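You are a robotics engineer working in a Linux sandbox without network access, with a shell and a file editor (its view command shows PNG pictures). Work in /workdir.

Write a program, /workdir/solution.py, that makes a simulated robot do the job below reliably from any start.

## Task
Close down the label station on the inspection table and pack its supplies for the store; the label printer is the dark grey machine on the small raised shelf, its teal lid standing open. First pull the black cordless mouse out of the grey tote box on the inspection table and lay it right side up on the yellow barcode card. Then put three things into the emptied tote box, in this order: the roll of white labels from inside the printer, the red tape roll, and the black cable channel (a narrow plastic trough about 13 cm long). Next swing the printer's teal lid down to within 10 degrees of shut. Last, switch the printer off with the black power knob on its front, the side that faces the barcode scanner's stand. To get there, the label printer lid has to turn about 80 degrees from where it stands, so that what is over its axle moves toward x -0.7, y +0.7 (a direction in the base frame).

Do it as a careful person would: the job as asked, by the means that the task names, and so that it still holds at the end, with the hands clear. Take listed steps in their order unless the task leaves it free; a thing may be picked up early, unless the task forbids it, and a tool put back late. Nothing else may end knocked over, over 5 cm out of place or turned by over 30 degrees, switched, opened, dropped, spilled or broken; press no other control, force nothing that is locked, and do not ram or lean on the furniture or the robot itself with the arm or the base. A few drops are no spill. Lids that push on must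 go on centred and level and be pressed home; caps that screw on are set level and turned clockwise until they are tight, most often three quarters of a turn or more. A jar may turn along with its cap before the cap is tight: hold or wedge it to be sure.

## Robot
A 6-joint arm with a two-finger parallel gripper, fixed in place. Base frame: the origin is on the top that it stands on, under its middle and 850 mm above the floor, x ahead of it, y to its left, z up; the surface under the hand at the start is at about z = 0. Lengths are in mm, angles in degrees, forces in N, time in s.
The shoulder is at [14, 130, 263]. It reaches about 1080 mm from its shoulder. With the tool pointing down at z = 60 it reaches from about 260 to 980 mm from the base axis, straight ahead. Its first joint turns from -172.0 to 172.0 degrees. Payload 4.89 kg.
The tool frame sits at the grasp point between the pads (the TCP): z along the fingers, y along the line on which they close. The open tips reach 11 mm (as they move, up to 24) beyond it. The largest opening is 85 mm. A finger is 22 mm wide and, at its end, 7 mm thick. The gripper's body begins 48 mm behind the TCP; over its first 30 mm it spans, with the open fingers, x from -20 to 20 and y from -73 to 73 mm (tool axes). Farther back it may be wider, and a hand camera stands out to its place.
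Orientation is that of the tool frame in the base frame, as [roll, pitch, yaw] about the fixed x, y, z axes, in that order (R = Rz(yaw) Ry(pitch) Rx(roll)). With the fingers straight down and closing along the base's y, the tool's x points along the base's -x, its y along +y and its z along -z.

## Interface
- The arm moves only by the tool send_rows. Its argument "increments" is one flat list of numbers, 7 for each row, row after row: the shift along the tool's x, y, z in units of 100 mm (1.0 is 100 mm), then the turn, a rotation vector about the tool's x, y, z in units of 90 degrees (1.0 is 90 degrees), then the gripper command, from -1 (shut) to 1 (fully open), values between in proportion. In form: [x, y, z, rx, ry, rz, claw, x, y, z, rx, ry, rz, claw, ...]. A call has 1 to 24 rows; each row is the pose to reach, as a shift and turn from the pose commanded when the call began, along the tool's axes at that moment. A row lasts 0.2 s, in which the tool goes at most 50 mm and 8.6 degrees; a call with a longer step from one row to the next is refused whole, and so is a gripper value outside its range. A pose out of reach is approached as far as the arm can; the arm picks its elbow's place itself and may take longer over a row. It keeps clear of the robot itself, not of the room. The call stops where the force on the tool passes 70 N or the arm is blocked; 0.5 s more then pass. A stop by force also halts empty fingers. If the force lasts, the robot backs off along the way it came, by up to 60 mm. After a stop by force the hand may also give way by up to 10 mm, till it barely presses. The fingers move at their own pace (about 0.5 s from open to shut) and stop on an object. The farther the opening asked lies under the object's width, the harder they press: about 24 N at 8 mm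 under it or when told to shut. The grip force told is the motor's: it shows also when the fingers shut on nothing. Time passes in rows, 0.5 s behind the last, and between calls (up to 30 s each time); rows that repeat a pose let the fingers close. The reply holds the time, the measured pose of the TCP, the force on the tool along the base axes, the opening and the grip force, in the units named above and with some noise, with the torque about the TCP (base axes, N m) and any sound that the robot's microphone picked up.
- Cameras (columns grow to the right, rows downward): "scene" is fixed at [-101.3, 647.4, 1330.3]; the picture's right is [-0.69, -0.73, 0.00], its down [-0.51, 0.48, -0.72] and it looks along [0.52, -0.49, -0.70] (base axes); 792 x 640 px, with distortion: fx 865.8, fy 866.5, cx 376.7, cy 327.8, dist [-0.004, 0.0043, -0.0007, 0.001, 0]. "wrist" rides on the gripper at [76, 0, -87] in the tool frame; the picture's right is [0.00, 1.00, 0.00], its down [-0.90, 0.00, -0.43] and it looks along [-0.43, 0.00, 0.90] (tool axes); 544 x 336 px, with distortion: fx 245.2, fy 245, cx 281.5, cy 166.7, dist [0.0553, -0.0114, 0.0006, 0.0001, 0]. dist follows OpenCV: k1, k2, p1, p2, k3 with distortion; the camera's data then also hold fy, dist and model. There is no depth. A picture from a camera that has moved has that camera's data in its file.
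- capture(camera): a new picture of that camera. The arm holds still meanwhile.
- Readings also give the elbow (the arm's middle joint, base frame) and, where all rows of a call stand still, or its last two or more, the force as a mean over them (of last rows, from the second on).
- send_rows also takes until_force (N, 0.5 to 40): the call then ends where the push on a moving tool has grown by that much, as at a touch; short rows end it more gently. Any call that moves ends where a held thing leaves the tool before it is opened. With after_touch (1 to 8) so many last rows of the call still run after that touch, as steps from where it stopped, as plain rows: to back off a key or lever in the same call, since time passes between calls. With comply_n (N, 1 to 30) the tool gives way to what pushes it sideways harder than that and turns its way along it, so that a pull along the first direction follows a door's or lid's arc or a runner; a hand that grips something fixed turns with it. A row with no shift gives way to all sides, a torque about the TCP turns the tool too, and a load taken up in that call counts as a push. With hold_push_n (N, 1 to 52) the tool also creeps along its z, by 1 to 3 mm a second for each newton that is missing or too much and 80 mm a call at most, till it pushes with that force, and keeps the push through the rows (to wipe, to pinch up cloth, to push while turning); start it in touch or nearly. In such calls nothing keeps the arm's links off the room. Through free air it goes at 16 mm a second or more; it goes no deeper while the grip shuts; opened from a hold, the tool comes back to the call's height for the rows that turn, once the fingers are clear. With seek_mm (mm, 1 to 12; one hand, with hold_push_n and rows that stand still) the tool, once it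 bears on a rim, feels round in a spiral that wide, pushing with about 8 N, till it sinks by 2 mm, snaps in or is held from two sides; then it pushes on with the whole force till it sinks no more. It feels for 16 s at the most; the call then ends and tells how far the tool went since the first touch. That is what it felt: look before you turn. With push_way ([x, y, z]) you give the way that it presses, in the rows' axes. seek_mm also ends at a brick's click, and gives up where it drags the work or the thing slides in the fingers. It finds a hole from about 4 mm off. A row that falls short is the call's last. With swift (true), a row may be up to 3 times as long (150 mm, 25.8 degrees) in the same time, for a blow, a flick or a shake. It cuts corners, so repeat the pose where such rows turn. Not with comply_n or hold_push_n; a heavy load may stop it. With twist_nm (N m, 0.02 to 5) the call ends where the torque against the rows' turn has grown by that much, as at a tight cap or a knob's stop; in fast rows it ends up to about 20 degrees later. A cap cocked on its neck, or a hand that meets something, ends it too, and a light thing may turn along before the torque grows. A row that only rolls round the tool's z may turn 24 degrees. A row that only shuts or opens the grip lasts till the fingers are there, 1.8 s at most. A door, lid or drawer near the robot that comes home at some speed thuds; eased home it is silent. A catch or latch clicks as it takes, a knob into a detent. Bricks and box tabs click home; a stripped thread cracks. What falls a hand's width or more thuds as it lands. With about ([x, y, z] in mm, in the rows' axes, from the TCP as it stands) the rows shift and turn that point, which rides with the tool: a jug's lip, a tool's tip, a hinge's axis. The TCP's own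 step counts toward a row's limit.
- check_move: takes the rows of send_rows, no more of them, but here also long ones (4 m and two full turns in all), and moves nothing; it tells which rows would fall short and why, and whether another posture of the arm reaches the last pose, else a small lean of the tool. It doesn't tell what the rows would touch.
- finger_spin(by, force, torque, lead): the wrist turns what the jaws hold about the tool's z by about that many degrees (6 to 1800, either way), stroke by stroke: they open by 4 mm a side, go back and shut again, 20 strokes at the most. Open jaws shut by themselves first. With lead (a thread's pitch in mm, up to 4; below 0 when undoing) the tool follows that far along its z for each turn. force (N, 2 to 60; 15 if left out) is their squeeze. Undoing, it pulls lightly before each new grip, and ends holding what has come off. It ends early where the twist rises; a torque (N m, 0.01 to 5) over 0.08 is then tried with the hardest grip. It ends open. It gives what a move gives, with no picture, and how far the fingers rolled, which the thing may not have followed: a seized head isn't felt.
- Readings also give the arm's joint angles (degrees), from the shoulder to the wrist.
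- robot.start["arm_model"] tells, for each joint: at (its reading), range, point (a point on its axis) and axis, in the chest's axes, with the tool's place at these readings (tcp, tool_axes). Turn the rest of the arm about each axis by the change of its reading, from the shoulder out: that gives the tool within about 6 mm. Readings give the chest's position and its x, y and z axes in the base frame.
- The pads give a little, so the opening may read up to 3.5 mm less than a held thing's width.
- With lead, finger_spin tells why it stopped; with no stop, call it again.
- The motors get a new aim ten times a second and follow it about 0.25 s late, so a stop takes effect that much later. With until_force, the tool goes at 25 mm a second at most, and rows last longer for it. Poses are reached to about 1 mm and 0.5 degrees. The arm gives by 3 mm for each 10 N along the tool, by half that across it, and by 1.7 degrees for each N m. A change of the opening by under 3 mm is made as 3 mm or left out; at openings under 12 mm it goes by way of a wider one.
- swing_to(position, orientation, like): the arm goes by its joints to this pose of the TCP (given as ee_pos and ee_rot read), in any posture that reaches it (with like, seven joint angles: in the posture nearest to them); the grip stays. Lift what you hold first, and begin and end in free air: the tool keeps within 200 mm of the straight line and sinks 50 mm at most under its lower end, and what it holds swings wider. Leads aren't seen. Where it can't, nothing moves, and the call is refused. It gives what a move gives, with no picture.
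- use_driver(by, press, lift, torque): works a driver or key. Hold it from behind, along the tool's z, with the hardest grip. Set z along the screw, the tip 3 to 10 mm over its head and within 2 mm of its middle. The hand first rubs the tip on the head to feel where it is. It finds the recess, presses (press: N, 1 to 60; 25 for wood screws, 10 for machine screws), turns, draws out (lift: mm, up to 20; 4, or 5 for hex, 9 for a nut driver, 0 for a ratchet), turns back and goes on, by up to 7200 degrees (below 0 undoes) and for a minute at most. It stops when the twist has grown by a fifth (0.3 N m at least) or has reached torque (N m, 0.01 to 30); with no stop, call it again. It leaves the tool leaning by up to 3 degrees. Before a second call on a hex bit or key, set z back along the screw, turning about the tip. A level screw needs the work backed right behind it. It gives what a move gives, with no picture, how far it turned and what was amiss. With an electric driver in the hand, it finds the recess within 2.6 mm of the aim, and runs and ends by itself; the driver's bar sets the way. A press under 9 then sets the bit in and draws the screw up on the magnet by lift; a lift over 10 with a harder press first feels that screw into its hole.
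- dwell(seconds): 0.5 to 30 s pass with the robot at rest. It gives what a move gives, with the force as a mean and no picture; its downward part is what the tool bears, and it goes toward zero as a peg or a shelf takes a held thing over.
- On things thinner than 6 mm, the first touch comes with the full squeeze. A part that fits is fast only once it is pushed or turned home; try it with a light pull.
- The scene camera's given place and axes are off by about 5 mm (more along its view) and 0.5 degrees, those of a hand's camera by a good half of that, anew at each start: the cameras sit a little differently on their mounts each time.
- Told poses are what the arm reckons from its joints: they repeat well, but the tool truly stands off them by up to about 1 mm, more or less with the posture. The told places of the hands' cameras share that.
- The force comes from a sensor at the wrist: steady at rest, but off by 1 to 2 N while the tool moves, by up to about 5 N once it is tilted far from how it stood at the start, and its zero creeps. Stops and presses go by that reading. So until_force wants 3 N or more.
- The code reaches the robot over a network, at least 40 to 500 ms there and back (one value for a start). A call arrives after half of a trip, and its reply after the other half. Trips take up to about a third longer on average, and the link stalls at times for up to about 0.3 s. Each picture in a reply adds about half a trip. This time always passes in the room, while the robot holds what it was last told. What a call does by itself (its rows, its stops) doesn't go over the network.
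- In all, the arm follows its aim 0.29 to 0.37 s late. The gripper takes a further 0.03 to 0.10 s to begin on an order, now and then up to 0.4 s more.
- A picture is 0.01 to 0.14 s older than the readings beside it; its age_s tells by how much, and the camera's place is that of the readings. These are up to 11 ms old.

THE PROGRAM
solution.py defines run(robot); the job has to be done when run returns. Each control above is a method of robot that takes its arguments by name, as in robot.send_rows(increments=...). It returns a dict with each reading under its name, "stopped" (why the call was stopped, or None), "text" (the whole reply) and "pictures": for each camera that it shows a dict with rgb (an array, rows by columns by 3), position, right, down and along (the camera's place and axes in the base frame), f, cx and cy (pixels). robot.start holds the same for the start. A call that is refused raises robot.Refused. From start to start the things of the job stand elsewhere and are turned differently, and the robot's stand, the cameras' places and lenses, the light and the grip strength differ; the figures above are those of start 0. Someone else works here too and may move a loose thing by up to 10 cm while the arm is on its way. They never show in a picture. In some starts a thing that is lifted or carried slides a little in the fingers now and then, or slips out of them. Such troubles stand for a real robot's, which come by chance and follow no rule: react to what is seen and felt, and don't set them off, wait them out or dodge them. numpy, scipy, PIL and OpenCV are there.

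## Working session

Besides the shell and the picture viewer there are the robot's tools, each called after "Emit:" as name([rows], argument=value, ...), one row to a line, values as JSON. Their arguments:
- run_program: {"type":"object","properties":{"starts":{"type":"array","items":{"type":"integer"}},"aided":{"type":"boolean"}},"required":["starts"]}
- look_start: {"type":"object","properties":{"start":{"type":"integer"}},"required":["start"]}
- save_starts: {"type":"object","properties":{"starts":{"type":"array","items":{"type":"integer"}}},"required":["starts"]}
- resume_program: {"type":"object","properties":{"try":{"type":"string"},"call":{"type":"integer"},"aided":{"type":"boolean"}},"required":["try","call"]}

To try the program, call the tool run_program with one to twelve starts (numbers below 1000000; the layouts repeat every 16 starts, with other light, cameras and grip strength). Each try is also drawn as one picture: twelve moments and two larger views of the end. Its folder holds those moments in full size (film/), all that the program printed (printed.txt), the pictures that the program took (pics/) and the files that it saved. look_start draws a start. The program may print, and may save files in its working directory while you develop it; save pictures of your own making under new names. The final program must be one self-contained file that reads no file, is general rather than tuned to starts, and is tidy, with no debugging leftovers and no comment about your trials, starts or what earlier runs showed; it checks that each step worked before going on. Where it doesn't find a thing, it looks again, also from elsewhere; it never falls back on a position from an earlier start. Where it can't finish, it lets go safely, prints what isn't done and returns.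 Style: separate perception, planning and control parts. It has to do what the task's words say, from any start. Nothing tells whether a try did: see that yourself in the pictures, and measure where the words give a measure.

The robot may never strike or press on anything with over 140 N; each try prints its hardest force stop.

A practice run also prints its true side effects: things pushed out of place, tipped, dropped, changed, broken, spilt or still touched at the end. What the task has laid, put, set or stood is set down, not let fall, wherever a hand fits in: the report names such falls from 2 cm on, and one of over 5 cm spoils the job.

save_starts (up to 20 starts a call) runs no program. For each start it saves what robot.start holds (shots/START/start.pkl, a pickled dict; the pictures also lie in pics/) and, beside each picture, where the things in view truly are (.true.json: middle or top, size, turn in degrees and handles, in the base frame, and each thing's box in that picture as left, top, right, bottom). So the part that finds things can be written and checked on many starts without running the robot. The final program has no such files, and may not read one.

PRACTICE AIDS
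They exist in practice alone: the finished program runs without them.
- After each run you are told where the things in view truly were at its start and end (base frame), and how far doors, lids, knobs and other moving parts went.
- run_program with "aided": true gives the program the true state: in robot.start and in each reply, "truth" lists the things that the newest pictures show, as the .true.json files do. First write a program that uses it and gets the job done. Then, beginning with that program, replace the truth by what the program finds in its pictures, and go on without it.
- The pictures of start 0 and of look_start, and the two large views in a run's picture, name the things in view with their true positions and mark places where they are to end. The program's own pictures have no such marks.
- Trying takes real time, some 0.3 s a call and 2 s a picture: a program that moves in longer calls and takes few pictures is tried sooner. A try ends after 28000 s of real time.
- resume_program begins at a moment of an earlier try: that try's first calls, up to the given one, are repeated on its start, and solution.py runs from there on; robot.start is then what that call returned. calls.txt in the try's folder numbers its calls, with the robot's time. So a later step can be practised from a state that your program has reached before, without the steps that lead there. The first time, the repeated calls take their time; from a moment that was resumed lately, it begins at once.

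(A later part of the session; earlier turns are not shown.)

```bash
cd /workdir && cat parts/d_plan.py parts/e_arm.py
```

```text
# ======================================================================================
# Planning: the station's shape, views, grips, and the moves at the printer
# ======================================================================================

def station_blocks(printer):
    """The fixed furniture, in the frame of the printer that is part of it."""
    monitor = [((-205, 47, 502), (-181, 600, 818)), ((-185, 120, 540), (-145, 460, 770))]
    gantry = [((-153, 162, 0), (-107, 208, 1300)), ((-153, -1500, 897), (-107, 208, 1300))]
    shelf = [((-227, -177, 174), (87, 167, 201)), ((-211, -160, 145), (71, 167, 180))]
    machine = [((-151, -138, 200), (79, 138, 286)), ((-151, -138, 280), (-79, 138, 381), 12),
               ((-165, -106, 299), (-150, -74, 331)), ((-50, 37, 280), (50, 44, 325)), ((-50, -44, 280), (50, -37, 325))]
    parts_bin = [((-30, -30, 0), (195, 150, 130))]
    clamp = [((-262, -525, 0), (-216, -478, 23)), ((-272, -521, 0), (-206, -492, 5)),
             ((-259, -474, 0), (-221, -455, 60)), ((-225, -474, 0), (-200, -455, 36))]
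    scanner = [block(printer @ upright((-452, 50, 0), -125), (-70, -42, 105), (64, 42, 278)),
               block(printer, (-485, 10, 0), (-375, 120, 20))]
    return [block(printer, *box) for box in monitor + gantry + shelf + machine + parts_bin + clamp] + scanner


def lid_blocks(printer, angle, handle=True):
    boxes = [((-6, -141, -5), (154, 141, 3)), ((147, -141, -107), (154, 141, 3)),
             ((-3, -141, -107), (154, -133, 3)), ((-3, 133, -107), (154, 141, 3))]
    return [block(printer @ lid_frame(angle), *box) for box in boxes + [((150, -54, -29), (199, 54, -14))] * handle]


def tote_blocks(tote):
    walls = [((-151, -101, 0), (151, -88, 100)), ((-151, 88, 0), (151, 101, 100)),
             ((-151, -101, 0), (-138, 101, 100)), ((138, -101, 0), (151, 101, 100))]
    return [block(tote, *wall) for wall in walls]


TOTE_FLOOR, TOTE_INSIDE = 4.0, np.array([138.0, 88.0])
TABLE_MIDDLE, TABLE_HALF = np.array([-90.0, -400.0, 0.0]), np.array([540.0, 580.0])
SURVEY_SPOTS = [(150, -230, 0), (-60, -500, 0), (-20, -220, 0), (290, -130, 0), (220, -480, 0), (-260, -600, 0),
                (0, -760, 0), (-330, -90, 0), (-480, -280, 0), (-90, -60, 0), (280, -760, 0)]
PANEL_EYES = [((-400, -230, 450), 50), ((-340, -30, 390), 20), ((-290, -220, 320), 20), ((-320, -80, 340), 20),
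              ((-380, -130, 420), 20), ((-330, -270, 400), 20)]
LID_EYES = [(-30, -410, 500), (-120, -380, 560), (40, -400, 420)]
KNOB_EYES = [(-320, -70, 290), (-330, -110, 320), (-300, -40, 310)]
EYE_SHIFTS = [(0, 0, 0), (0, -30, 0), (0, 0, 30), (-30, 0, 0), (-25, -50, 40)]
NO_CLUTTER = np.zeros((0, 3))

# A thing that is handled: its size, its width between the fingers, the places along it where it can be taken, how
# high over its foot the finger tips then are, and how far it stands out beyond the edges of its look.
Thing = namedtuple("Thing", "name look size width offsets tip_height margin", defaults=(None,) * 5)
MOUSE = Thing("mouse", MOUSE_FLAT, (110, 60, 34), 60, (0, -12, 12), 4, 1.5)
ROLL = Thing("label roll", ROLL_LYING, (77, 60, 77), 60, (0,), None, 3)
TAPE = Thing("red tape roll", TAPE_FLAT, (68, 68, 19), 68, (0,), 3, 1)
CHANNEL = Thing("cable channel", CHANNEL_FLAT, (130, 39, 24), 26, (-21, 21), 3, 6)
TOTE = Thing("tote box", TOTE_OPEN, (300, 200, 100))
CARD = Thing("barcode card", CARD_FLAT, (100, 65, 1))

Grip = namedtuple("Grip", "tool tilt cost")
Landing = namedtuple("Landing", "cost index tool hover")
Pick = namedtuple("Pick", "grip landing awkward")
DOWN = np.diag([-1.0, 1.0, -1.0])
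HOVER = 135.0
ROLL_BEYOND_TCP = 32.0


def thing_block(thing, where, grown=0.0):
    half = np.array(thing.size) / 2 + grown
    return block(where @ pose(thing.size[2] / 2 * EZ), -half, half, min(thing.size) / 5)


def outline_points(thing, where):
    return place(where, np.c_[rectangle(*thing.size[:2], min(thing.size[:2]) / 5), np.full(8, thing.size[2])])


def load_balls(thing, grip):
    points = thing.look.edges.thinned(48).point
    return np.c_[place(inverse(grip.tool), points), np.full(len(points), thing.margin)]


def opening_for(thing):
    return min(85, max(thing.width + 22, thing.size[1] + 10))


def release_opening(thing):
    return thing.width + 12


def grips(thing):
    """Tool poses in the thing's frame, with the fingers closing level across it."""
    found = []
    for yaw in range(0, 360, 180 if thing.look.period else 15):
        for tilt in (0, 10, -10, 20, -20, 32, -32, 45, -45, 58, -58):
            rotation = turn(EZ, yaw) @ turn(EY, tilt) @ DOWN
            z = rotation[:, 2]
            for offset in thing.offsets:
                if thing is ROLL:
                    tcp = thing.size[2] / 2 * EZ - ROLL_BEYOND_TCP * z
                else:
                    tip = offset * EX + (thing.tip_height + 11 * np.hypot(*z[:2])) * EZ + 8 * z * (1, 1, 0)
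                    tcp = tip - tip_reach(thing.width) * z
                found.append(Grip(pose(tcp, rotation), tilt, 0.12 * abs(tilt) + 0.25 * abs(offset)))
    return found


def leant(thing, grip, lean):
    """A grip tipped sideways, for the wrist to pass an obstacle. The thing rolls square to the pads as they shut."""
    pivot = grip.tool[:3, 3] + (tip_reach(thing.width) - 5) * grip.tool[:3, 2]
    rolled = swung(pivot, np.cross(grip.tool[:3, 1], EZ), lean) @ grip.tool
    return shifted(rolled, thing.width / 2 * abs(np.sin(np.radians(lean))) * EZ)


def places_on_card(card):
    """Poses for the mouse with their costs: the nearer to the card's middle and line, the better."""
    spots = [(x, y, yaw) for x in range(-28, 29, 7) for y in range(-20, 21, 5) for yaw in range(0, 360, 15)]
    poses = np.array([card @ upright((x, y, 1), yaw) for x, y, yaw in spots])
    return poses, np.array([0.02 * x * x + 0.04 * y * y + 8 * abs(np.sin(np.radians(yaw))) for x, y, yaw in spots])


def places_in_tote(tote, thing, tape=None):
    """Poses in the tote with their costs. The roll and the tape keep to the ends, to leave room between them.

    Should that room not do, the tape, if it is given, serves as a shelf.
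    """
    wanted, weight = {ROLL.name: (92, 0.3), TAPE.name: (-85, 0.3)}.get(thing.name, (-5, 0.12))
    yaws = range(0, 360, 90 if thing is ROLL else 30)
    spots = [(x, y, yaw) for x in range(-102, 103, 6) for y in range(-50, 51, 10) for yaw in yaws]
    poses = [tote @ upright((x, y, TOTE_FLOOR), yaw) for x, y, yaw in spots]
    costs = [weight * abs(x - wanted) + 0.02 * abs(y) for x, y, _ in spots]
    if tape is not None:
        shelf = shifted(tape, (TAPE.size[2] + thing.margin + 6) * EZ)
        poses += [shelf @ upright((x, y, 0), yaw) for x, y in [(0, 0), *circle(9, 8)] for yaw in range(0, 360, 15)]
    return np.array(poses), np.r_[costs, [20.0] * (len(poses) - len(costs))]


def places_on_table(middle):
    spots = [(x, y, yaw) for x in range(-100, 101, 25) for y in range(-100, 101, 25) for yaw in range(0, 360, 45)]
    return np.array([upright(middle + (x, y, 0), yaw) for x, y, yaw in spots]), np.zeros(len(spots))


def tightness(clearance):
    return np.where(clearance < 1.5, np.inf, np.maximum(15 - clearance, 0) ** 2 / 10)


def landings(planner, tools, costs, clutter, reference, height=HOVER):
    """Yields the tool poses that can be reached from above, about the cheapest first, each with its hover pose."""
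    tips = tools[:, None, :3, 3] + planner.tips[:, :3] @ tools[:, :3, :3].transpose(0, 2, 1)
    room = np.min([(block_distance(tips, b) - planner.tips[:, 3]).min(axis=1) for b in planner.blocks], axis=0)
    q = planner.kin.solve(tools)
    costs = costs + 0.01 * joint_distance(q, reference)
    if len(clutter):
        apart = spatial.cKDTree(clutter[:, :2]).query(tips[..., :2], distance_upper_bound=30)[0] - planner.tips[:, 3]
        costs = costs + np.clip(12 - np.where(tips[..., 2] < 28, apart, 30).min(axis=1), 0, 12) ** 2 / 8
    hovers = np.array([tools, tools])
    hovers[0, :, 2, 3] += height
    hovers[1, :, :3, 3] -= height * tools[:, :3, 2]
    usable = ~np.isnan(planner.kin.solve(hovers)[:, 0]).reshape(2, -1)
    usable[0] &= tools[:, 2, 2] < -0.93
    kept = np.flatnonzero((room > 1.5) & ~np.isnan(q[:, 0]) & usable.any(axis=0))
    kept = kept[np.argsort(costs[kept] + tightness(room[kept]))[:1200]]
    bounds = costs[kept] + tightness(planner.clearance(q[kept], landing=True))
    ready = []
    for bound, k in sorted(zip(bounds, kept))[:120]:
        ready.sort(key=lambda landing: -landing.cost)
        while ready and ready[-1].cost <= bound:
            yield ready.pop()
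        if np.isinf(bound):
            break
        options = [(way + tightness(planner.path_clearance([tools[k]] + line(tools[k], hover, 8), landing=True)), hover)
                   for way, hover in enumerate(hovers[:, k]) if usable[way, k] and planner.path_clearance([hover]) > 5]
        cost, hover = min(options, key=lambda option: option[0], default=(np.inf, None))
        if np.isfinite(cost):
            ready.append(Landing(costs[k] + cost, k, tools[k], hover))
    yield from sorted(ready, key=lambda landing: landing.cost)


def touches(thing):
    """Poses of the shut hand in a thing's frame, with their costs: the lowest edge of its tips is just over the thing."""
    poses, costs = [], []
    for tilt in (0, 12, 24, 34, 42, 48, 54, 60):
        for yaw, spin in product(range(0, 360, 15 if tilt else 360), range(0, 360, 30)):
            rotation = turn(EZ, yaw) @ turn(EY, tilt) @ DOWN @ turn(EZ, spin)
            edge = rotation @ np.r_[(11, 7) * np.clip(-3 * rotation[2, :2], -1, 1), tip_reach(0)]
            for offset in (0, 30, -30, 52, -52) if thing is CHANNEL else (0,):
                poses.append(pose((offset, 0, thing.size[2] + 6) - edge, rotation))
                costs.append(0.05 * tilt + 0.03 * abs(offset))
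    return np.array(poses), np.array(costs)


def freer_places(blocks, thing, where, clutter):
    """Level shifts along which a thing can slide to where the hand has more room over it, the best first."""
    shifts = np.array([np.r_[step, 0] for distance in (30, 55, 80, 105, 135) for step in circle(distance, 24)])
    swept = place(where, thing.look.edges.thinned(32).point) + np.linspace(0.2, 1, 5)[:, None, None, None] * shifts[:, None]
    column = where[:3, 3] + shifts[:, None] + np.arange(60, 400, 40)[:, None] * EZ
    free, room = (np.min([block_distance(points, b) for b in blocks], axis=0) for points in (swept, column))
    costs = 0.15 * np.linalg.norm(shifts, axis=1) - np.minimum(room.min(axis=1), 85) - 4 * np.minimum(free.min(axis=(0, 2)), 3)
    if len(clutter):
        costs += 25 * (spatial.cKDTree(clutter[:, :2]).query(swept[..., :2])[0].min(axis=(0, 2)) < 6)
    return shifts[np.argsort(costs)[:8]]


def camera_turns(sides):
    """Turns of a camera that put what it faced above the middle of its picture, and to the given sides."""
    return np.array([pose((0, 0, 0), turn(EZ, roll) @ turn(EY, side) @ turn(EX, -up))
                     for roll in range(0, 360, 20) for up in (4, 14, 24) for side in sides])


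def eyes_over(target, distance):
    """Places to look down on a point from, each with a cost."""
    ways = [(0, 0)] + [(lean, bearing) for lean in (18, 36, 54) for bearing in range(0, 360, 45)]
    return [(target + distance * turn(EZ, bearing) @ turn(EY, lean) @ EZ, 0.2 * lean) for lean, bearing in ways]


def ranked_views(planner, hand_camera, screens, eyes, points, reference, margin, sides):
    """Tool poses from which the hand camera sees most of the points, the best first."""
    turns, tools, costs, open_rays = camera_turns(sides) @ inverse(hand_camera.pose), [], [], []
    for eye, cost in eyes:
        free = distance_to_blocks(eye, unit(points - eye), screens) > np.linalg.norm(points - eye, axis=1) - 8
        tools += list(tool_pose(eye, points.mean(axis=0) - eye, np.array([0.8, 0.6, 0.01])) @ turns)
        costs += [cost] * len(turns)
        open_rays += [free] * len(turns)
    tools = np.array(tools)
    local = (points - tools[:, None, :3, 3]) @ tools[:, :3, :3]
    seen = (hand_camera.shows(local) & np.array(open_rays)).mean(axis=1)
    border = np.abs(2 * hand_camera.project(local) / hand_camera.size - 1).max(axis=(1, 2))
    q = planner.kin.solve(tools)
    clearance = planner.clearance(q)
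    costs = (np.array(costs) + 60 * (1 - seen) + 6 * np.minimum(border, 1) + 0.03 * joint_distance(q, reference)
             + 0.3 * np.maximum(margin + 15 - clearance, 0))
    return [tools[k] for k in np.argsort(costs) if clearance[k] >= margin and seen[k] > 0.3]


# Stations of the tool in the printer's frame: x, y, z, then its lean sideways, its pitch from straight down, its yaw.
WAY_TO_WINDOW = np.array([(-200, -90, 480, 40, 60, 0), (-85, -20, 470, 40, 52, 0), (-58, 0, 409, 4, 62, 0)], float)


def station_poses(printer, stations):
    flat = np.reshape(stations, (-1, 6))
    poses = np.tile(np.eye(4), (len(flat), 1, 1))
    poses[:, :3, :3] = Rotation.from_euler("xyz", flat[:, 3:] * (1, -1, 1) + (180, 0, 0), degrees=True).as_matrix()
    poses[:, :3, 3] = flat[:, :3]
    return (printer @ poses).reshape(np.shape(stations)[:-1] + (4, 4))


def way_to_roll(kinematics, blocks, printer, roll):
    """Tool poses from the window between the printer's head and its lid to a grip on the roll, or None.

    Two stations and the grip's angles are varied at random, round after round, toward the widest clearance.
    """
    local, window = inverse(printer) @ roll, WAY_TO_WINDOW[-1]
    axis, yaw = local[:3, 3] + ROLL.size[2] / 2 * EZ, wrap(yaw_of(local), 180)
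    blocks = [b for b in blocks if block_distance(place(printer, window[:3]), b) < 260]
    hand = Planner(kinematics, blocks, opening_for(ROLL))
    rims = Edges.prism(circle(38), -29, 29, 1, 16).moved(shifted(ON_SIDE, ROLL_BEYOND_TCP * EZ)).point

    def ways(choices):
        angles = choices[:, 12:] + (0, 0, yaw)
        pointing = station_poses(np.eye(4), np.c_[0 * angles, angles])[:, :3, 2]
        grip = np.c_[axis - ROLL_BEYOND_TCP * pointing, angles]
        corners = [window + 0 * grip, (window + grip) / 2 + choices[:, :6], grip + choices[:, 6:12], grip]
        stations = [a + s * (b - a) for a, b in zip(corners, corners[1:]) for s in np.arange(1, 6) / 5]
        return station_poses(printer, np.stack(stations, axis=1))

    def clearances(poses):
        points = poses[..., None, :3, 3] + rims @ np.swapaxes(poses[..., :3, :3], -1, -2)
        return (hand.clearance(kinematics.solve(poses)).reshape(poses.shape[:-2]),
                np.min([block_distance(points, b).min(axis=-1) for b in blocks], axis=0))

    usual = np.array([7, 0, -2, 0, 3, 0, -3, 0, 12, 0, 6, 0, 0, 30, 0], float)
    scale = np.array([8, 8, 8, 4, 6, 4, 6, 4, 5, 3, 5, 3, 3, 8, 3], float)
    mean, spread, random = usual, scale, np.random.default_rng(0)
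    for _ in range(14):
        choices = mean + spread * random.standard_normal((60, 15))
        free, free_load = clearances(ways(choices))
        costs = (np.logaddexp.reduce(-np.c_[free, free_load + 6] / 2.5, axis=1)
                 + np.square((choices - usual) / scale) @ np.r_[[0.01] * 12, 0.1, 0.01, 0.1])
        best = choices[np.argsort(costs)[:10]]
        mean, spread = best.mean(axis=0), 0.6 * spread + 0.4 * best.std(axis=0)
    way = ways(mean[None])[0]
    free, free_load = clearances(way)
    return list(way) if free.min() > 0 and free_load.min() > -4 else None


LID_HANDLE = np.array([191.5, 0, -21.4])
LID_PULLED = 25


def handle_grip(printer, angle, lean):
    """The tool with its fingers on either side of the lid's handle bar."""
    pointing = turn(EY, -np.interp(angle, (25, 40, 60, 85), (60, 52, 42, 32))) @ -EZ
    square = tool_pose(place(lid_frame(angle), LID_HANDLE), pointing, np.cross(EY, pointing))
    return printer @ backed(square @ pose((0, 0, 0), turn(EY, -lean)), 10)


def lid_push(printer, angle, yaw):
    """The shut finger tips on top of the lid."""
    touch = place(lid_frame(angle), (125, 70, 0))
    return printer @ backed(tool_pose(touch, (0.3, 0.15, -1), turn(EZ, yaw) @ EY), tip_reach(0))


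def knob_grip(printer, angle, tilt):
    """The fingers on the knob's blade, tilted in the blade's plane so that the hand passes over the shelf."""
    blade = knob_pointer(angle)
    pointing = np.cos(np.radians(tilt)) * EX - np.sin(np.radians(tilt)) * blade
    upper_corner = 23.5 * pointing + 11 * np.cross(pointing, np.cross(blade, EX))
    return printer @ tool_pose(KNOB + 2 * blade - upper_corner, pointing, np.cross(blade, EX))


# ======================================================================================
# Control: rows, travel, the fingers and the cameras
# ======================================================================================

class Failure(Exception):
    """A step can't be finished."""


class NoRoom(Failure):
    """A thing can't be taken where it is believed to be."""


class Slipped(Exception):
    """The held thing has left the fingers."""


class Arm:
    """Sends tool poses to the robot, takes its pictures and keeps its last reading."""

    ROWS_PER_CALL = 24
    LONGEST_ROW = (45.0, 8.0)

    def __init__(self, robot):
        self.robot, self.reading = robot, robot.start
        self.kin = Kinematics(robot.start)
        self.opening = float(min(self.gap, 85))
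        self.lens = robot.start["pictures"]["wrist"]
        self.told_mount = inverse(self.tool) @ Camera.told_pose(self.lens)
        self.mount_error = np.eye(4)

    @property
    def tool(self):
        return pose(self.reading["ee_pos"], Rotation.from_euler("xyz", self.reading["ee_rot"], degrees=True).as_matrix())

    @property
    def joints(self):
        return np.delete(self.reading["joint angles"], 2)

    @property
    def gap(self):
        return self.reading["finger_gap"]

    def _send(self, poses, **guards):
        here, rows = inverse(self.tool), []
        for step in (here @ t for t in poses):
            twist = Rotation.from_matrix(step[:3, :3]).as_rotvec(degrees=True)
            rows += [*step[:3, 3] / 100, *twist / 90, self.opening / 42.5 - 1]
        self.reading = self.robot.send_rows(increments=[float(value) for value in rows], **guards)
        return not self.reading["stopped"]

    def follow(self, poses, step=25.0, step_turn=5.0, **guards):
        """Moves through the poses in rows of at most step and step_turn; False if the robot stopped on the way."""
        rows = polyline([self.tool, *poses], step, step_turn) + [poses[-1]]
        while rows:
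            rows = line(self.tool, rows[0], *self.LONGEST_ROW) + rows[1:]
            if not self._send(rows[:self.ROWS_PER_CALL], **guards):
                return False
            rows = rows[self.ROWS_PER_CALL:]
        return True

    def follow_joints(self, route, pace):
        """Moves along closely spaced joint angles, at a share of the longest rows."""
        step, step_turn = pace * np.array(self.LONGEST_ROW)
        poses, kept = self.kin.forward(route), [self.tool]
        for this, following in zip(poses, poses[1:]):
            distance, angle = separation(kept[-1], following)
            if distance > step or angle > step_turn:
                kept.append(this)
        return self.follow(kept[1:] + [poses[-1]] * 2, *self.LONGEST_ROW)

    def set_opening(self, opening):
        if opening != self.opening:
            self.opening = float(opening)
            self._send([self.tool] * 3)

    def hand_camera(self):
        """The hand's camera in the tool's frame."""
        return Camera(self.lens, self.told_mount @ self.mount_error, self._hand_balls())

    def picture(self, camera, data=None):
        data = data or self.robot.capture(camera=camera)["pictures"][camera]
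        balls = moved_balls(self.tool, self._hand_balls())
        if camera == "wrist":
            return Picture(data, Camera.told_pose(data) @ self.mount_error, balls)
        centres, radii = self.kin.arm_balls(self.joints)
        return Picture(data, Camera.told_pose(data), np.vstack([balls, np.c_[centres[0], radii]]))

    def _hand_balls(self):
        return np.vstack([body_balls(self.gap), finger_balls(self.gap)])
```

```bash
cd /workdir && sed -n 1,330p parts/f_task.py
```

```text
# ======================================================================================
# The job
# ======================================================================================

class Station:
    """What is known of the station, and the robot's ways of moving about in it and looking at it."""

    def __init__(self, robot):
        self.arm = Arm(robot)
        self.printer, self.lid = None, LID_OPEN
        self.panel_pictures = []
        self.seen, self.hints = {}, {}
        self.load = None

    # ---- what is in the way

    def blocks(self, without=None):
        blocks = station_blocks(self.printer) + lid_blocks(self.printer, self.lid)
        if TOTE.name in self.seen and without is not TOTE:
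            blocks += tote_blocks(self.seen[TOTE.name])
        return blocks + [thing_block(thing, self.seen[thing.name]) for thing in (MOUSE, ROLL, TAPE, CHANNEL)
                         if thing.name in self.seen and thing is not without]

    def load_blocks(self, tool):
        return [thing_block(self.load[0], tool @ inverse(self.load[1].tool), 6)] if self.load else []

    def screens(self, without=None):
        return self.blocks(without) + [ROBOT_MAST, ROBOT_STAND] + self.load_blocks(self.arm.tool)

    def planner(self):
        return Planner(self.arm.kin, self.blocks(), self.arm.gap, *([load_balls(*self.load)] if self.load else []))

    def in_tote(self, point):
        tote = self.seen.get(TOTE.name)
        return tote is not None and bool(np.all(np.abs(place(inverse(tote), point)[:2]) < TOTE_INSIDE))

    # ---- moving

    def check_load(self):
        if self.load and self.arm.gap < self.load[0].width / 2:
            thing, self.load = self.load[0], None
            self.hints[thing.name] = self.level_at(self.arm.tool[:3, 3] * (1, 1, 0))
            self.arm.set_opening(release_opening(thing))
            raise Slipped(thing.name)

    def move(self, poses, *steps, **guards):
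        arrived = self.arm.follow(poses, *steps, **guards)
        self.check_load()
        return arrived

    def travel(self, goal):
        """Takes the tool to a pose by a free way; False if there is none."""
        for _ in range(3):
            route = self.planner().route(self.arm.joints, self.arm.kin.solve(goal)[0])
            if route is None:
                return False
            arrived = self.arm.follow_joints(route, 0.6 if self.load else 0.9)
            self.check_load()
            if arrived:
                return True
        raise Failure("the arm keeps being stopped on its way")

    # ---- looking

    def look(self, eyes, points, without=None, margin=15, unlike=()):
        """A picture of the points from the best of the places, turned unlike the given pictures; or None."""
        camera = self.arm.hand_camera().screened(self.load_blocks(np.eye(4)))
        sides = (-32, 0, 32) if self.load else (0,)
        views = ranked_views(self.planner(), camera, self.blocks(without), eyes, points, self.arm.joints, margin, sides)
        views.sort(key=lambda tool: any(tool[:3, 1] @ picture.pose[:3, 0] > 0.4 for picture in unlike))
        return self.arm.picture("wrist") if any(self.travel(tool) for tool in views[:6]) else None

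    def look_down(self, thing, where, distance):
        return self.look(eyes_over(where[:3, 3], distance), outline_points(thing, where), thing)

    def find_printer(self):
        picture = self.arm.picture("scene", self.arm.robot.start["pictures"]["scene"])
        home = self.arm.joints
        for swing in (-25, 20, -50, None):
            printer, sureness = find_printer(picture)
            if sureness < 0.5:
                printer, sureness = find_printer(self.arm.picture("wrist"))
            if sureness >= 0.5:
                self.printer = printer
                return
            if swing is not None:
                aside = home + (swing, -10, -5, 0, 0, 0)
                self.arm.follow(self.arm.kin.forward(np.linspace(self.arm.joints, aside, 12)), until_force=15)
                picture = self.arm.picture("scene")
        raise Failure("the printer was not found")

    def measure_printer(self):
        """Fits the printer's place, and the hand camera's on its mount, to its panel seen from several sides."""
        for eye, margin in PANEL_EYES:
            eyes = [(place(self.printer, np.add(eye, shift)), 0.05 * np.linalg.norm(shift)) for shift in EYE_SHIFTS]
            points = place(self.printer, PANEL.thinned(16).point)
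            picture = self.look(eyes, points, margin=margin, unlike=self.panel_pictures[-2:])
            if picture and not self.panel_pictures:
                printer, sureness = find_printer(picture)
                self.printer = printer if sureness > 0.5 else self.printer
            if picture:
                self.refit_printer(picture)
            if len(self.panel_pictures) == 4:
                break
        if sum(support(match_edges(p, PANEL, "light", self.printer, 4)) > 0.7 for p in self.panel_pictures) < 2:
            raise Failure("the printer's panel could not be measured")

    def refit_printer(self, picture):
        self.panel_pictures.append(picture.screened([]))
        spread = (2.5, 0.3) if len(self.panel_pictures) > 1 else None
        (self.printer,), change = adjust(self.panel_pictures, [(PANEL, "light")], [self.printer], (12, 8, 5, 3, 2, 2), spread)
        self.arm.mount_error = self.arm.mount_error @ change

    def sightings(self, picture, thing, near=None, within=170):
        """Where a picture shows a thing, all over the table or near a point, the likeliest first."""
        middle = self.printer @ pose(TABLE_MIDDLE) if near is None else upright(near * (1, 1, 0), yaw_of(self.printer))
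        found = search(picture.screened(self.screens(thing)), thing.look, middle, TABLE_HALF if near is None else (within,) * 2)
        return [self.seated_in_tote(picture, thing, s) if thing is not TOTE and self.in_tote(s.pose[:3, 3]) else s
                for s in found]

    def seated_in_tote(self, picture, thing, s):
        """A sighting fitted anew at the height of the tote's floor, or of the tape if it lies over that."""
        tape = self.seen.get(TAPE.name) if thing is CHANNEL else None
        on_tape = tape is not None and np.linalg.norm(tape[:2, 3] - s.pose[:2, 3]) < 32
        height = TOTE_FLOOR + on_tape * TAPE.size[2]
        toward_eye = (picture.eye - s.pose[:3, 3]) / (picture.eye[2] - s.pose[2, 3])
        return sighting(picture, s.look, shifted(s.pose, (height - s.pose[2, 3]) * toward_eye), (4, 2))

    def notice(self, picture, thing, near=None):
        """Notes a thing's place if the picture shows it beyond doubt, or else as a hint if it may be there."""
        found = self.sightings(picture, thing, near)
        for s in found:
            if is_sure(s, picture, 0.45 if self.load and thing is TOTE else 0.65):
                self.seen[thing.name] = self.headed_as_before(thing, s.pose)
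                self.hints.pop(thing.name, None)
                return True
        for s in found[:1]:
            if s.quality > s.look.sure - 0.1 and s.share > 0.2:
                self.hints[thing.name] = s.pose
        return False

    def headed_as_before(self, thing, where):
        """Of the poses that a thing's symmetry allows, the one nearest to its last heading."""
        before = yaw_of(self.seen.get(thing.name, self.printer))
        return upright(where[:3, 3], before + (wrap(yaw_of(where) - before, thing.look.period) if thing.look.period else 0))

    def locate(self, thing):
        """Looks for a thing where it was, where the scene camera suggests, and then all over the table."""
        looked = []
        for where in self.places_to_look(thing):
            while where is not None and all(np.linalg.norm(where[:2, 3] - spot[:2]) > 40 for spot in looked):
                looked.append(where[:3, 3])
                picture = self.look_down(thing, where, 420 if thing is TOTE else 330)
                if picture and self.notice(picture, thing):
                    self.notice_others(picture, thing)
                    return picture
                where = self.take_hint(thing)
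        raise Failure(f"the {thing.name} was not found")

    def locate_with_holder(self, thing):
        """Looks for a thing, and measures the tote anew if the thing is in there."""
        picture = self.locate(thing)
        if self.in_tote(self.seen[thing.name][:3, 3]):
            self.locate(TOTE)
        return picture

    def places_to_look(self, thing):
        yield self.seen.get(thing.name)
        yield self.take_hint(thing)
        for s in self.sightings(self.arm.picture("scene"), thing)[:2]:
            if s.quality > s.look.sure - 0.2 and s.share > 0.3:
                yield s.pose
        for spot in SURVEY_SPOTS:
            yield self.printer @ pose(spot)

    def take_hint(self, thing):
        return self.hints.pop(thing.name, None)

    def notice_others(self, picture, wanted):
        for thing in (CARD, TAPE, CHANNEL):
            if thing is not wanted and thing.name not in self.seen and not (self.load and self.load[0] is thing):
                self.notice(picture, thing)

    def level_at(self, point):
        return upright(point, yaw_of(self.printer))

    def still_there(self, picture, thing):
        """False if the picture speaks against a thing being where it was seen."""
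        where = self.seen[thing.name]
        s = sighting(picture.screened(self.screens(thing)), thing.look, where, (5, 3))
        distance, angle = separation(s.pose, where)
        return s.share < 0.15 or (s.quality > 0.45 and distance < 7 and angle < 5)

    def clutter(self, picture, thing):
        """What lies on the table round a thing, other than itself."""
        where = self.seen[thing.name]
        if self.in_tote(where[:3, 3]):
            return NO_CLUTTER
        points = find_clutter(picture.screened(self.screens(thing)), where[:3, 3])
        return points[distance_to_blocks(picture.eye, unit(points - picture.eye), [thing_block(thing, where, 4)]) == np.inf]


class Handling:
    """Picks things up and sets them down."""

    ATTEMPTS = 8
    AWKWARD, NO_LANDING = 22.0, 500.0

    def __init__(self, station):
        self.station, self.arm = station, station.arm

    def landings_for(self, thing, grip, places, clutter):
        planner = Planner(self.arm.kin, self.station.blocks(thing), release_opening(thing), load_balls(thing, grip))
        poses, costs = places
        return landings(planner, poses @ grip.tool, costs, clutter, self.arm.joints)

    def plan_pick(self, thing, places, clutter):
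        """The grip that is best both for taking the thing and for setting it down, or None."""
        options = [(k, grip, lean) for k, grip in enumerate(grips(thing)) for lean in (0, 4, -4, 8, -8)]
        planner = Planner(self.arm.kin, self.station.blocks(thing), opening_for(thing))
        tools = self.station.seen[thing.name] @ np.array([leant(thing, grip, lean) for _, grip, lean in options])
        costs = np.array([grip.cost + 0.025 * thing.width * abs(lean) for _, grip, lean in options])
        best, least, later = None, np.inf, {}
        for landing in landings(planner, tools, costs, clutter, self.arm.joints):
            if landing.cost + min(later.values(), default=0) > least + 3:
                break
            number, grip, _ = options[landing.index]
            kind = number if thing.look.period else grip.tilt
            if kind not in later:
                onward = next(self.landings_for(thing, grip, places, NO_CLUTTER), None)
                later[kind] = onward.cost if onward else self.NO_LANDING
            if landing.cost + later[kind] < least:
                least = landing.cost + later[kind]
                best = Pick(grip, landing, landing.cost > self.AWKWARD or later[kind] == self.NO_LANDING)
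        return best

    def fetch(self, thing, places, missed_before):
        """Takes a thing where it was last seen, or else looks for it. One that lies awkwardly is slid clear first."""
        station = self.station
        if thing.name in station.seen and self.pick(thing, places(), insist=False):
            return
        picture = station.locate_with_holder(thing)
        for _ in range(2):
            plan = self.plan_pick(thing, places(), NO_CLUTTER)
            if (plan and not plan.awkward and not missed_before) or not self.slide_out(thing, station.clutter(picture, thing)):
                break
            picture, missed_before = station.locate_with_holder(thing), False
        self.pick(thing, places(), insist=True)

    def pick(self, thing, places, insist):
        """Takes a thing from where it rests; False if it was not there, lies awkwardly or the grip missed."""
        station = self.station
        self.arm.set_opening(opening_for(thing))
        plan = self.plan_pick(thing, places, NO_CLUTTER)
        if plan and plan.awkward and not insist:
            return False
        for _ in range(4):
            if not plan or not station.travel(plan.landing.hover):
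                break
            picture = self.arm.picture("wrist")
            moved_tote = not station.still_there(picture, TOTE)
            if moved_tote:
                station.locate(TOTE)
            before = station.seen[thing.name][:3, 3]
            if moved_tote or not station.notice(picture, thing, before):
                return False
            if np.linalg.norm(station.seen[thing.name][:3, 3] - before) > 25:
                return False
            plan = self.plan_pick(thing, places, station.clutter(picture, thing))
            if plan and np.all(np.less(separation(self.arm.tool, plan.landing.hover), (15, 8))):
                break
        if plan and station.travel(plan.landing.hover):
            return self.take(thing, plan.grip, plan.landing)
        if insist:
            raise NoRoom("the hand has no room to take it")
        return False

    def take(self, thing, grip, landing):
        station = self.station
        if station.move([landing.tool], 6, until_force=8) and self.close_on(thing, grip):
            station.move([shifted(landing.tool, 4 * EZ), partway(landing.tool, landing.hover, 0.25)], 5)
            station.move([landing.hover], 15)
            return True
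        self.arm.set_opening(opening_for(thing))
        station.move([landing.hover], 10)
        return False

    def close_on(self, thing, grip):
        self.arm.set_opening(0)
        if not thing.width - 7 < self.arm.gap < thing.size[1] + 6:
            return False
        self.station.load = thing, grip
        self.station.seen.pop(thing.name, None)
        return True

    def slide_out(self, thing, clutter):
        """Draws a thing to a freer place with the shut finger tips; False if there is no room even for those."""
        if thing is ROLL:
            return False
        station, where = self.station, self.station.seen[thing.name]
        planner = Planner(self.arm.kin, station.blocks(thing), 0, landing_floor=0)
        tools, costs = touches(thing)
        down = -(6 if thing is MOUSE else thing.size[2] + 4) * EZ
        shifts = freer_places(planner.blocks + [ROBOT_STAND], thing, where, clutter)
        self.arm.set_opening(0)
        for landing in islice(landings(planner, where @ tools, costs, NO_CLUTTER, self.arm.joints, 100), 60):
            for shift in shifts:
                way = [shifted(landing.tool, step) for step in (0, down, down + shift, shift)] + [shifted(landing.hover, shift)]
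                if planner.path_clearance(polyline(way, 10), landing=True) > 3 and station.travel(landing.hover):
                    self.draw(thing, landing, down, shift)
                    return True
        return False

    def draw(self, thing, landing, down, shift):
        station = self.station
        if station.move([landing.tool], 6, until_force=8):
            station.move([shifted(landing.tool, down - 10 * EZ)], 2, until_force=4)
            station.move([shifted(self.arm.tool, shift)], 6, hold_push_n=5, push_way=(-self.arm.tool[2, :3]).tolist())
            drawn = (self.arm.tool[:3, 3] - landing.tool[:3, 3]) * (1, 1, 0)
            station.seen[thing.name] = shifted(station.seen[thing.name], drawn)
            station.move([shifted(landing.tool, drawn), shifted(landing.hover, drawn)], 10)
        else:
            station.move([landing.hover], 10)

    def take_roll_from_printer(self):
        """Reaches in for the roll and comes out again, with it if the grip held; False if the roll is not in there."""
        station = self.station
        self.arm.set_opening(opening_for(ROLL))
        way = list(station_poses(station.printer, WAY_TO_WINDOW))
        if not station.travel(way[0]):
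```

```bash
cd /workdir && sed -n 331,600p parts/f_task.py; cat tools/devlog.py; cat tools/brief.sh
```

```text
            raise Failure("there is no free way to the printer")
        try:
            if not station.move(way[1:], 12, 4, until_force=15):
                raise Failure("the way into the printer is blocked")
            roll = find_roll_in_printer(self.arm.picture("wrist"), station.printer)
            if roll is not None:
                descent = way_to_roll(self.arm.kin, station.blocks(), station.printer, roll)
                if descent is None:
                    raise NoRoom("the hand has no room to take it")
                way += descent
                if not (station.move(descent, 8, 3, until_force=10) and self.close_on(ROLL, grips(ROLL)[0])):
                    self.arm.set_opening(opening_for(ROLL))
        finally:
            self.retrace(way)
        return roll is not None

    def retrace(self, way):
        """Goes back to the start of a way from wherever on it the tool is, even if the load is lost meanwhile."""
        way = [way[0]] + polyline(way, 10, 3)
        for _ in range(3):
            nearest = int(np.argmin([np.add(*separation(self.arm.tool, t)) for t in way]))
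            if self.arm.follow(way[nearest::-1], 12, 4):
                break
        self.station.check_load()

    def set_down(self, places, clutter, target=None):
        """Lowers the load till it rests, and lets go; False if there is no room or the target has moved."""
        station, (thing, grip) = self.station, self.station.load
        choices = [g for g in grips(thing) if abs(g.tilt) <= 20] if thing is ROLL else [grip]
        options = [(landing.cost + g.cost, landing, g) for g in choices
                   for landing in islice(self.landings_for(thing, g, places, clutter), 3)]
        options.sort(key=lambda option: option[0])
        _, landing, grip = next((option for option in options if station.travel(option[1].hover)), (None,) * 3)
        if landing is None or target and not station.still_there(self.arm.picture("wrist"), target):
            return False
        low = shifted(landing.tool, 14 * EZ)
        if station.move([low], 6, until_force=8):
            station.move([shifted(landing.tool, -28 * EZ)], 2, until_force=5)
        if self.arm.tool[2, 3] - landing.tool[2, 3] > 22:
            station.move([landing.hover], 10)
            return False
        station.load = None
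        self.arm.set_opening(max(release_opening(thing), min(self.arm.gap + 10, 85)))
        station.seen[thing.name] = landing.tool @ inverse(grip.tool)
        station.move([low, partway(landing.tool, landing.hover, 0.3)], 6)
        station.move([landing.hover], 20)
        return True

    def bring(self, thing, target, places, is_placed):
        """Moves a thing onto or into a target, and looks that it is there."""
        station, in_printer, trouble = self.station, thing is ROLL, "it kept being lost"
        for attempt in range(self.ATTEMPTS):
            try:
                if in_printer:
                    in_printer = self.take_roll_from_printer()
                else:
                    self.fetch(thing, places, missed_before=attempt in (3, 5))
                if station.load:
                    in_printer = False
                    if self.deliver(target, places) and is_placed():
                        return
            except Slipped:
                pass
            except NoRoom as lack:
                trouble = lack
                if not in_printer and is_placed():
                    return
        raise Failure(f"the {thing.name} could not be brought to the {target.name} ({trouble})")

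    def deliver(self, target, places):
        """Sets the load down on its target; or else aside, to be taken with a better grip."""
        station = self.station
        for attempt in range(3):
            picture = station.locate(target) if attempt or target is CARD else None
            if self.set_down(places(), station.clutter(picture, target) if target is CARD else NO_CLUTTER, target):
                return True
        self.put_aside()
        return False

    def put_aside(self):
        """Sets whatever is held down on the table nearby."""
        station = self.station
        for spot in SURVEY_SPOTS[:3]:
            middle = place(station.printer, spot)
            picture = station.look_down(CARD, station.level_at(middle), 330)
            clutter = find_clutter(picture.screened(station.screens()), middle, 200) if picture else NO_CLUTTER
            if self.set_down(places_on_table(middle), clutter):
                return
        raise Failure(f"there is no room to set the {station.load[0].name} down")


class Job:
    """The steps of closing down the label station."""

    def __init__(self, robot):
        self.station = Station(robot)
        self.handling = Handling(self.station)
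        self.arm = self.station.arm

    def survey(self):
        station = self.station
        station.find_printer()
        scene = self.arm.picture("scene", self.arm.robot.start["pictures"]["scene"])
        for thing in (TOTE, CARD, TAPE, CHANNEL):
            station.notice(scene, thing)
        station.measure_printer()
        station.notice(station.locate(TOTE), MOUSE, station.seen[TOTE.name][:3, 3])
        station.locate(CARD)

    def lay_mouse_on_card(self):
        self.handling.bring(MOUSE, CARD, lambda: places_on_card(self.station.seen[CARD.name]), self.mouse_is_on_card)

    def mouse_is_on_card(self):
        station = self.station
        picture = station.locate(MOUSE)
        offset = place(inverse(station.seen[CARD.name]), station.seen[MOUSE.name][:3, 3])
        return abs(offset[0]) < 35 and abs(offset[1]) < 25 and stray_yellow(picture, station.seen[CARD.name]) < 400

    def pack(self, thing):
        seen = self.station.seen

        def places():
            return places_in_tote(seen[TOTE.name], thing, seen.get(TAPE.name) if thing is CHANNEL else None)

        self.handling.bring(thing, TOTE, places, lambda: self.is_packed(thing))

    def is_packed(self, thing):
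        picture = self.station.locate(TOTE)
        if not self.station.notice(picture, thing, self.station.seen[TOTE.name][:3, 3]):
            self.station.locate(thing)
        return self.station.in_tote(self.station.seen[thing.name][:3, 3])

    def measure_lid(self):
        station = self.station
        points = place(station.printer @ lid_frame(station.lid), [(x, 145, z) for x in (0, 151) for z in (0, -105)])
        for eye in LID_EYES:
            eyes = [(place(station.printer, np.add(eye, shift)), 0.05 * np.linalg.norm(shift)) for shift in EYE_SHIFTS]
            picture = station.look(eyes, points)
            angle, sureness = find_lid_angle(picture, station.printer) if picture else (None, 0)
            if sureness > 0.4:
                station.lid = angle
                return angle
        raise Failure("the lid was not seen")

    def shut_lid(self):
        for _ in range(6):
            angle = self.measure_lid()
            if angle <= 4:
                return
            if angle > LID_PULLED + 12:
                self.pull_lid(angle)
            else:
                self.push_lid(angle)
        raise Failure("the lid did not shut")

    def pull_lid(self, angle):
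        """Swings the lid most of the way down by its handle, which lies loosely between the fingers."""
        station, printer = self.station, self.station.printer
        arc = np.linspace(angle, LID_PULLED, 2 + int((angle - LID_PULLED) / 2))

        def clearance(lean):
            return min(Planner(self.arm.kin, station_blocks(printer) + lid_blocks(printer, a, False), 40).path_clearance(
                [handle_grip(printer, a, lean)]) for a in arc[::3])

        lean = max((25, 32, 18, 40), key=lambda lean: min(clearance(lean), 8))
        self.arm.set_opening(40)
        first = handle_grip(printer, angle, lean)
        if not station.travel(backed(first, 60)):
            raise Failure("there is no free way to the lid's handle")
        if station.move([first], 6, until_force=8):
            self.arm.set_opening(20)
            station.move([handle_grip(printer, a, lean) for a in arc], 10, 3, until_force=25)
            station.lid = min(arc, key=lambda a: separation(self.arm.tool, handle_grip(printer, a, lean))[0])
            self.arm.set_opening(32)
        station.move([backed(self.arm.tool, 60)], 10)

    def push_lid(self, angle):
        """Eases the lid home with the finger tips on its top."""
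        station, printer = self.station, self.station.printer
        self.arm.set_opening(0)
        arc = np.linspace(angle + 4, -4, 23)
        planner = Planner(self.arm.kin, station_blocks(printer), 0)
        yaw = max((0, 45, -45, 180), key=lambda yaw: min(planner.path_clearance([lid_push(printer, a, yaw) for a in arc]), 25))
        if not station.travel(shifted(lid_push(printer, arc[0], yaw), 25 * EZ)):
            raise Failure("there is no free way to the top of the lid")
        station.move([lid_push(printer, a, yaw) for a in arc], 6, until_force=15)
        station.lid = max(0, min(arc, key=lambda a: separation(self.arm.tool, lid_push(printer, a, yaw))[0]))
        station.move([shifted(self.arm.tool, 60 * EZ)], 10)

    def read_panel(self):
        """The knob's angle, and whether the lamp is lit."""
        station = self.station
        points = place(station.printer, np.array([KNOB - 20 * EX + d for d in (30 * EY, -30 * EY)] + [LAMP - 10 * EX]))
        for eye in KNOB_EYES:
            eyes = [(place(station.printer, np.add(eye, shift)), 0.1 * np.linalg.norm(shift)) for shift in EYE_SHIFTS]
            picture = station.look(eyes, points)
            if picture:
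                (angle, sureness), lit = find_knob_angle(picture, station.printer), lamp_is_lit(picture, station.printer)
                if sureness > 0.15 and lit is not None:
                    return angle, lit
        raise Failure("the power knob was not seen")

    def switch_off(self):
        angle = KNOB_ON
        for _ in range(3):
            self.turn_knob(angle)
            angle, lit = self.read_panel()
            if not lit and angle < KNOB_OFF + 20:
                return
        raise Failure("the printer did not switch off")

    def turn_knob(self, angle):
        station = self.station
        self.arm.set_opening(28)
        arc = np.linspace(angle, KNOB_OFF, 2 + int((angle - KNOB_OFF) / 4))
        planner = Planner(self.arm.kin, station.blocks(), 28)
        tilt = max((38, 42, 34, 46), key=lambda tilt: min(
            planner.path_clearance([backed(knob_grip(station.printer, a, tilt), 6) for a in arc]), 6))
        if not station.travel(backed(knob_grip(station.printer, angle, tilt), 60)):
            raise Failure("there is no free way to the power knob")
        station.refit_printer(self.arm.picture("wrist"))
        if station.move([knob_grip(station.printer, angle, tilt)], 4, until_force=6):
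            self.arm.set_opening(0)
            if 3 < self.arm.gap < 14:
                station.move([knob_grip(station.printer, a, tilt) for a in arc], 10, 4.5, until_force=25)
            self.arm.set_opening(25)
        station.move([backed(self.arm.tool, 60)], 8)

    def withdraw(self):
        """Lets go of anything held and takes the hand well clear."""
        station = self.station
        if station.load:
            self.handling.put_aside()
        if TOTE.name in station.seen:
            station.look_down(TOTE, station.seen[TOTE.name], 450)


def run(robot):
    job = Job(robot)
    steps = [("find the things", job.survey),
             ("lay the mouse on the card", job.lay_mouse_on_card),
             ("put the label roll into the tote", lambda: job.pack(ROLL)),
             ("put the red tape into the tote", lambda: job.pack(TAPE)),
             ("put the cable channel into the tote", lambda: job.pack(CHANNEL)),
             ("shut the printer's lid", job.shut_lid),
             ("switch the printer off", job.switch_off)]
    try:
        while steps:
            steps[0][1]()
            steps.pop(0)
        print("The label station is closed down.")
    except (Failure, robot.Refused) as trouble:
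        print(f"Stopped, as {trouble}. Not done: {'; '.join(name for name, _ in steps)}.")
    try:
        job.withdraw()
    except (Failure, Slipped, robot.Refused) as trouble:
        print(f"The hand could not be withdrawn: {trouble}.")


# ---- development logging
import time as _time, traceback as _tb
_L = {"f": None, "n": 0}
def _log(*a):
    print(*a, file=_L["f"], flush=True)
def _fmt(T):
    st = _L.get("st")
    if T is None: return "None"
    if st is not None and st.printer is not None: T = inverse(st.printer) @ T
    return f"({T[0,3]:.1f},{T[1,3]:.1f},{T[2,3]:.1f}|{yaw_of(T):.0f},t{np.degrees(np.arccos(min(1,abs(T[2,2])))):.0f})"
def _wrap(cls, name, show):
    f = getattr(cls, name) if cls else globals()[name]
    def g(*a, **k):
        t0 = _time.process_time(); r = f(*a, **k)
        m = show(r, *a, **k)
        if m: _log(f"[{_L['n']}] {name} {m} {_time.process_time()-t0:.1f}s")
        return r
    setattr(cls, name, g) if cls else globals().__setitem__(name, g)
def _send_show(r, s, poses, **g):
    _L["n"] += 1; d = s.reading
    return f"t={d['t']:.0f} n={len(poses)} {g or ''} {_fmt(s.tool)} err={separation(s.tool,poses[-1])[0]:.1f} F={d['contact_force']} gap={d['finger_gap']} {(d['stopped'] or '')[:75]} {[l[:70] for l in d['text'].splitlines() if 'heard' in l or 'leant' in l] or ''}"
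def _pic_show(r, s, camera, data=None):
    if data is None: _L["n"] += 1
    return camera + " eye " + _fmt(r.pose)
_wrap(Arm, "_send", _send_show); _wrap(Arm, "picture", _pic_show)
_wrap(Station, "sightings", lambda r, s, p, th, *a: th.name + " " + " ".join(f"{_fmt(x.pose)}{x.quality:.2f}/{x.share:.1f}" for x in r[:3]))
_wrap(Station, "still_there", lambda r, s, p, th: f"{th.name} {r} q={(lambda x: (round(x.quality,2), round(x.share,2), np.round(separation(x.pose,s.seen[th.name]),1)))(sighting(p,th.look,s.seen[th.name],(5,3)))}")
_wrap(Station, "refit_printer", lambda r, s, p: f"base {s.printer[:2,3].round(2).tolist()} {yaw_of(s.printer):.2f} mount {s.arm.mount_error[:3,3].round(1)} {Rotation.from_matrix(s.arm.mount_error[:3,:3]).as_rotvec(degrees=True).round(2)}")
_wrap(Station, "clutter", lambda r, *a: f"{len(r)}")
_wrap(Station, "travel", lambda r, s, g: "" if r else "NO ROUTE " + _fmt(g))
_wrap(Handling, "plan_pick", lambda r, s, th, *a: f"{th.name} tilt {r[0].tilt} cost {r[1].cost:.1f} {_fmt(r[1].tool)} {r[2]}" if r else "None")
_wrap(Handling, "slide_out", lambda r, s, th, *a: f"{th.name} {r}")
_wrap(Handling, "set_down", lambda r, *a: f"{r}")
for _n in ("stray_yellow", "find_lid_angle", "find_knob_angle", "lamp_is_lit"): _wrap(None, _n, lambda r, *a: f"{r}")
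_wrap(None, "find_printer", lambda r, *a: f"{_fmt(r[0])} {r[1]:.2f}")
_wrap(None, "search", lambda r, p, look, m, *a: "roll " + " ".join(f"{_fmt(x.pose)}{x.quality:.2f}/{x.share:.1f}" for x in r[:3]) if m[2,3] > 200 else "")
_wrap(None, "way_to_roll", lambda r, *a: f"{r and [_fmt(t) for t in r[4::5]]}")
_init = Station.__init__
def _i(s, robot): _L["st"] = s; _init(s, robot)
Station.__init__ = _i
_run = run
def run(robot):
    _L["f"] = open("log.txt", "w"); t0 = _time.time()
    try: _run(robot)
    except Exception: _log(_tb.format_exc()); print(_tb.format_exc()[-1500:])
    print([l for l in _L["st"].arm.reading["text"].splitlines() if "hardest" in l], "calls", _L["n"], "wall", round(_time.time() - t0), "cpu", round(_time.process_time()))
#!/bin/bash
# usage: brief.sh runprefix : notable lines of each try's log
for d in /workdir/runs/$1*; do echo "== $(basename $d) $(grep -c _send $d/log.txt) sends"; grep -h "leant\|NO ROUTE\|slide_out\|plan_pick None\|Error\|set_down False\|still_there [a-z ]* False\|stopped" $d/log.txt | grep -v "until_force': 5}\|until_force': 4}" | sed "s/stopped in row/SR/; s/the force on the tool changed by as much as was asked; t/F/; s/_send //; s/until_force/uf/" | cut -c1-${2:-170} | head -${3:-8}; done
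```

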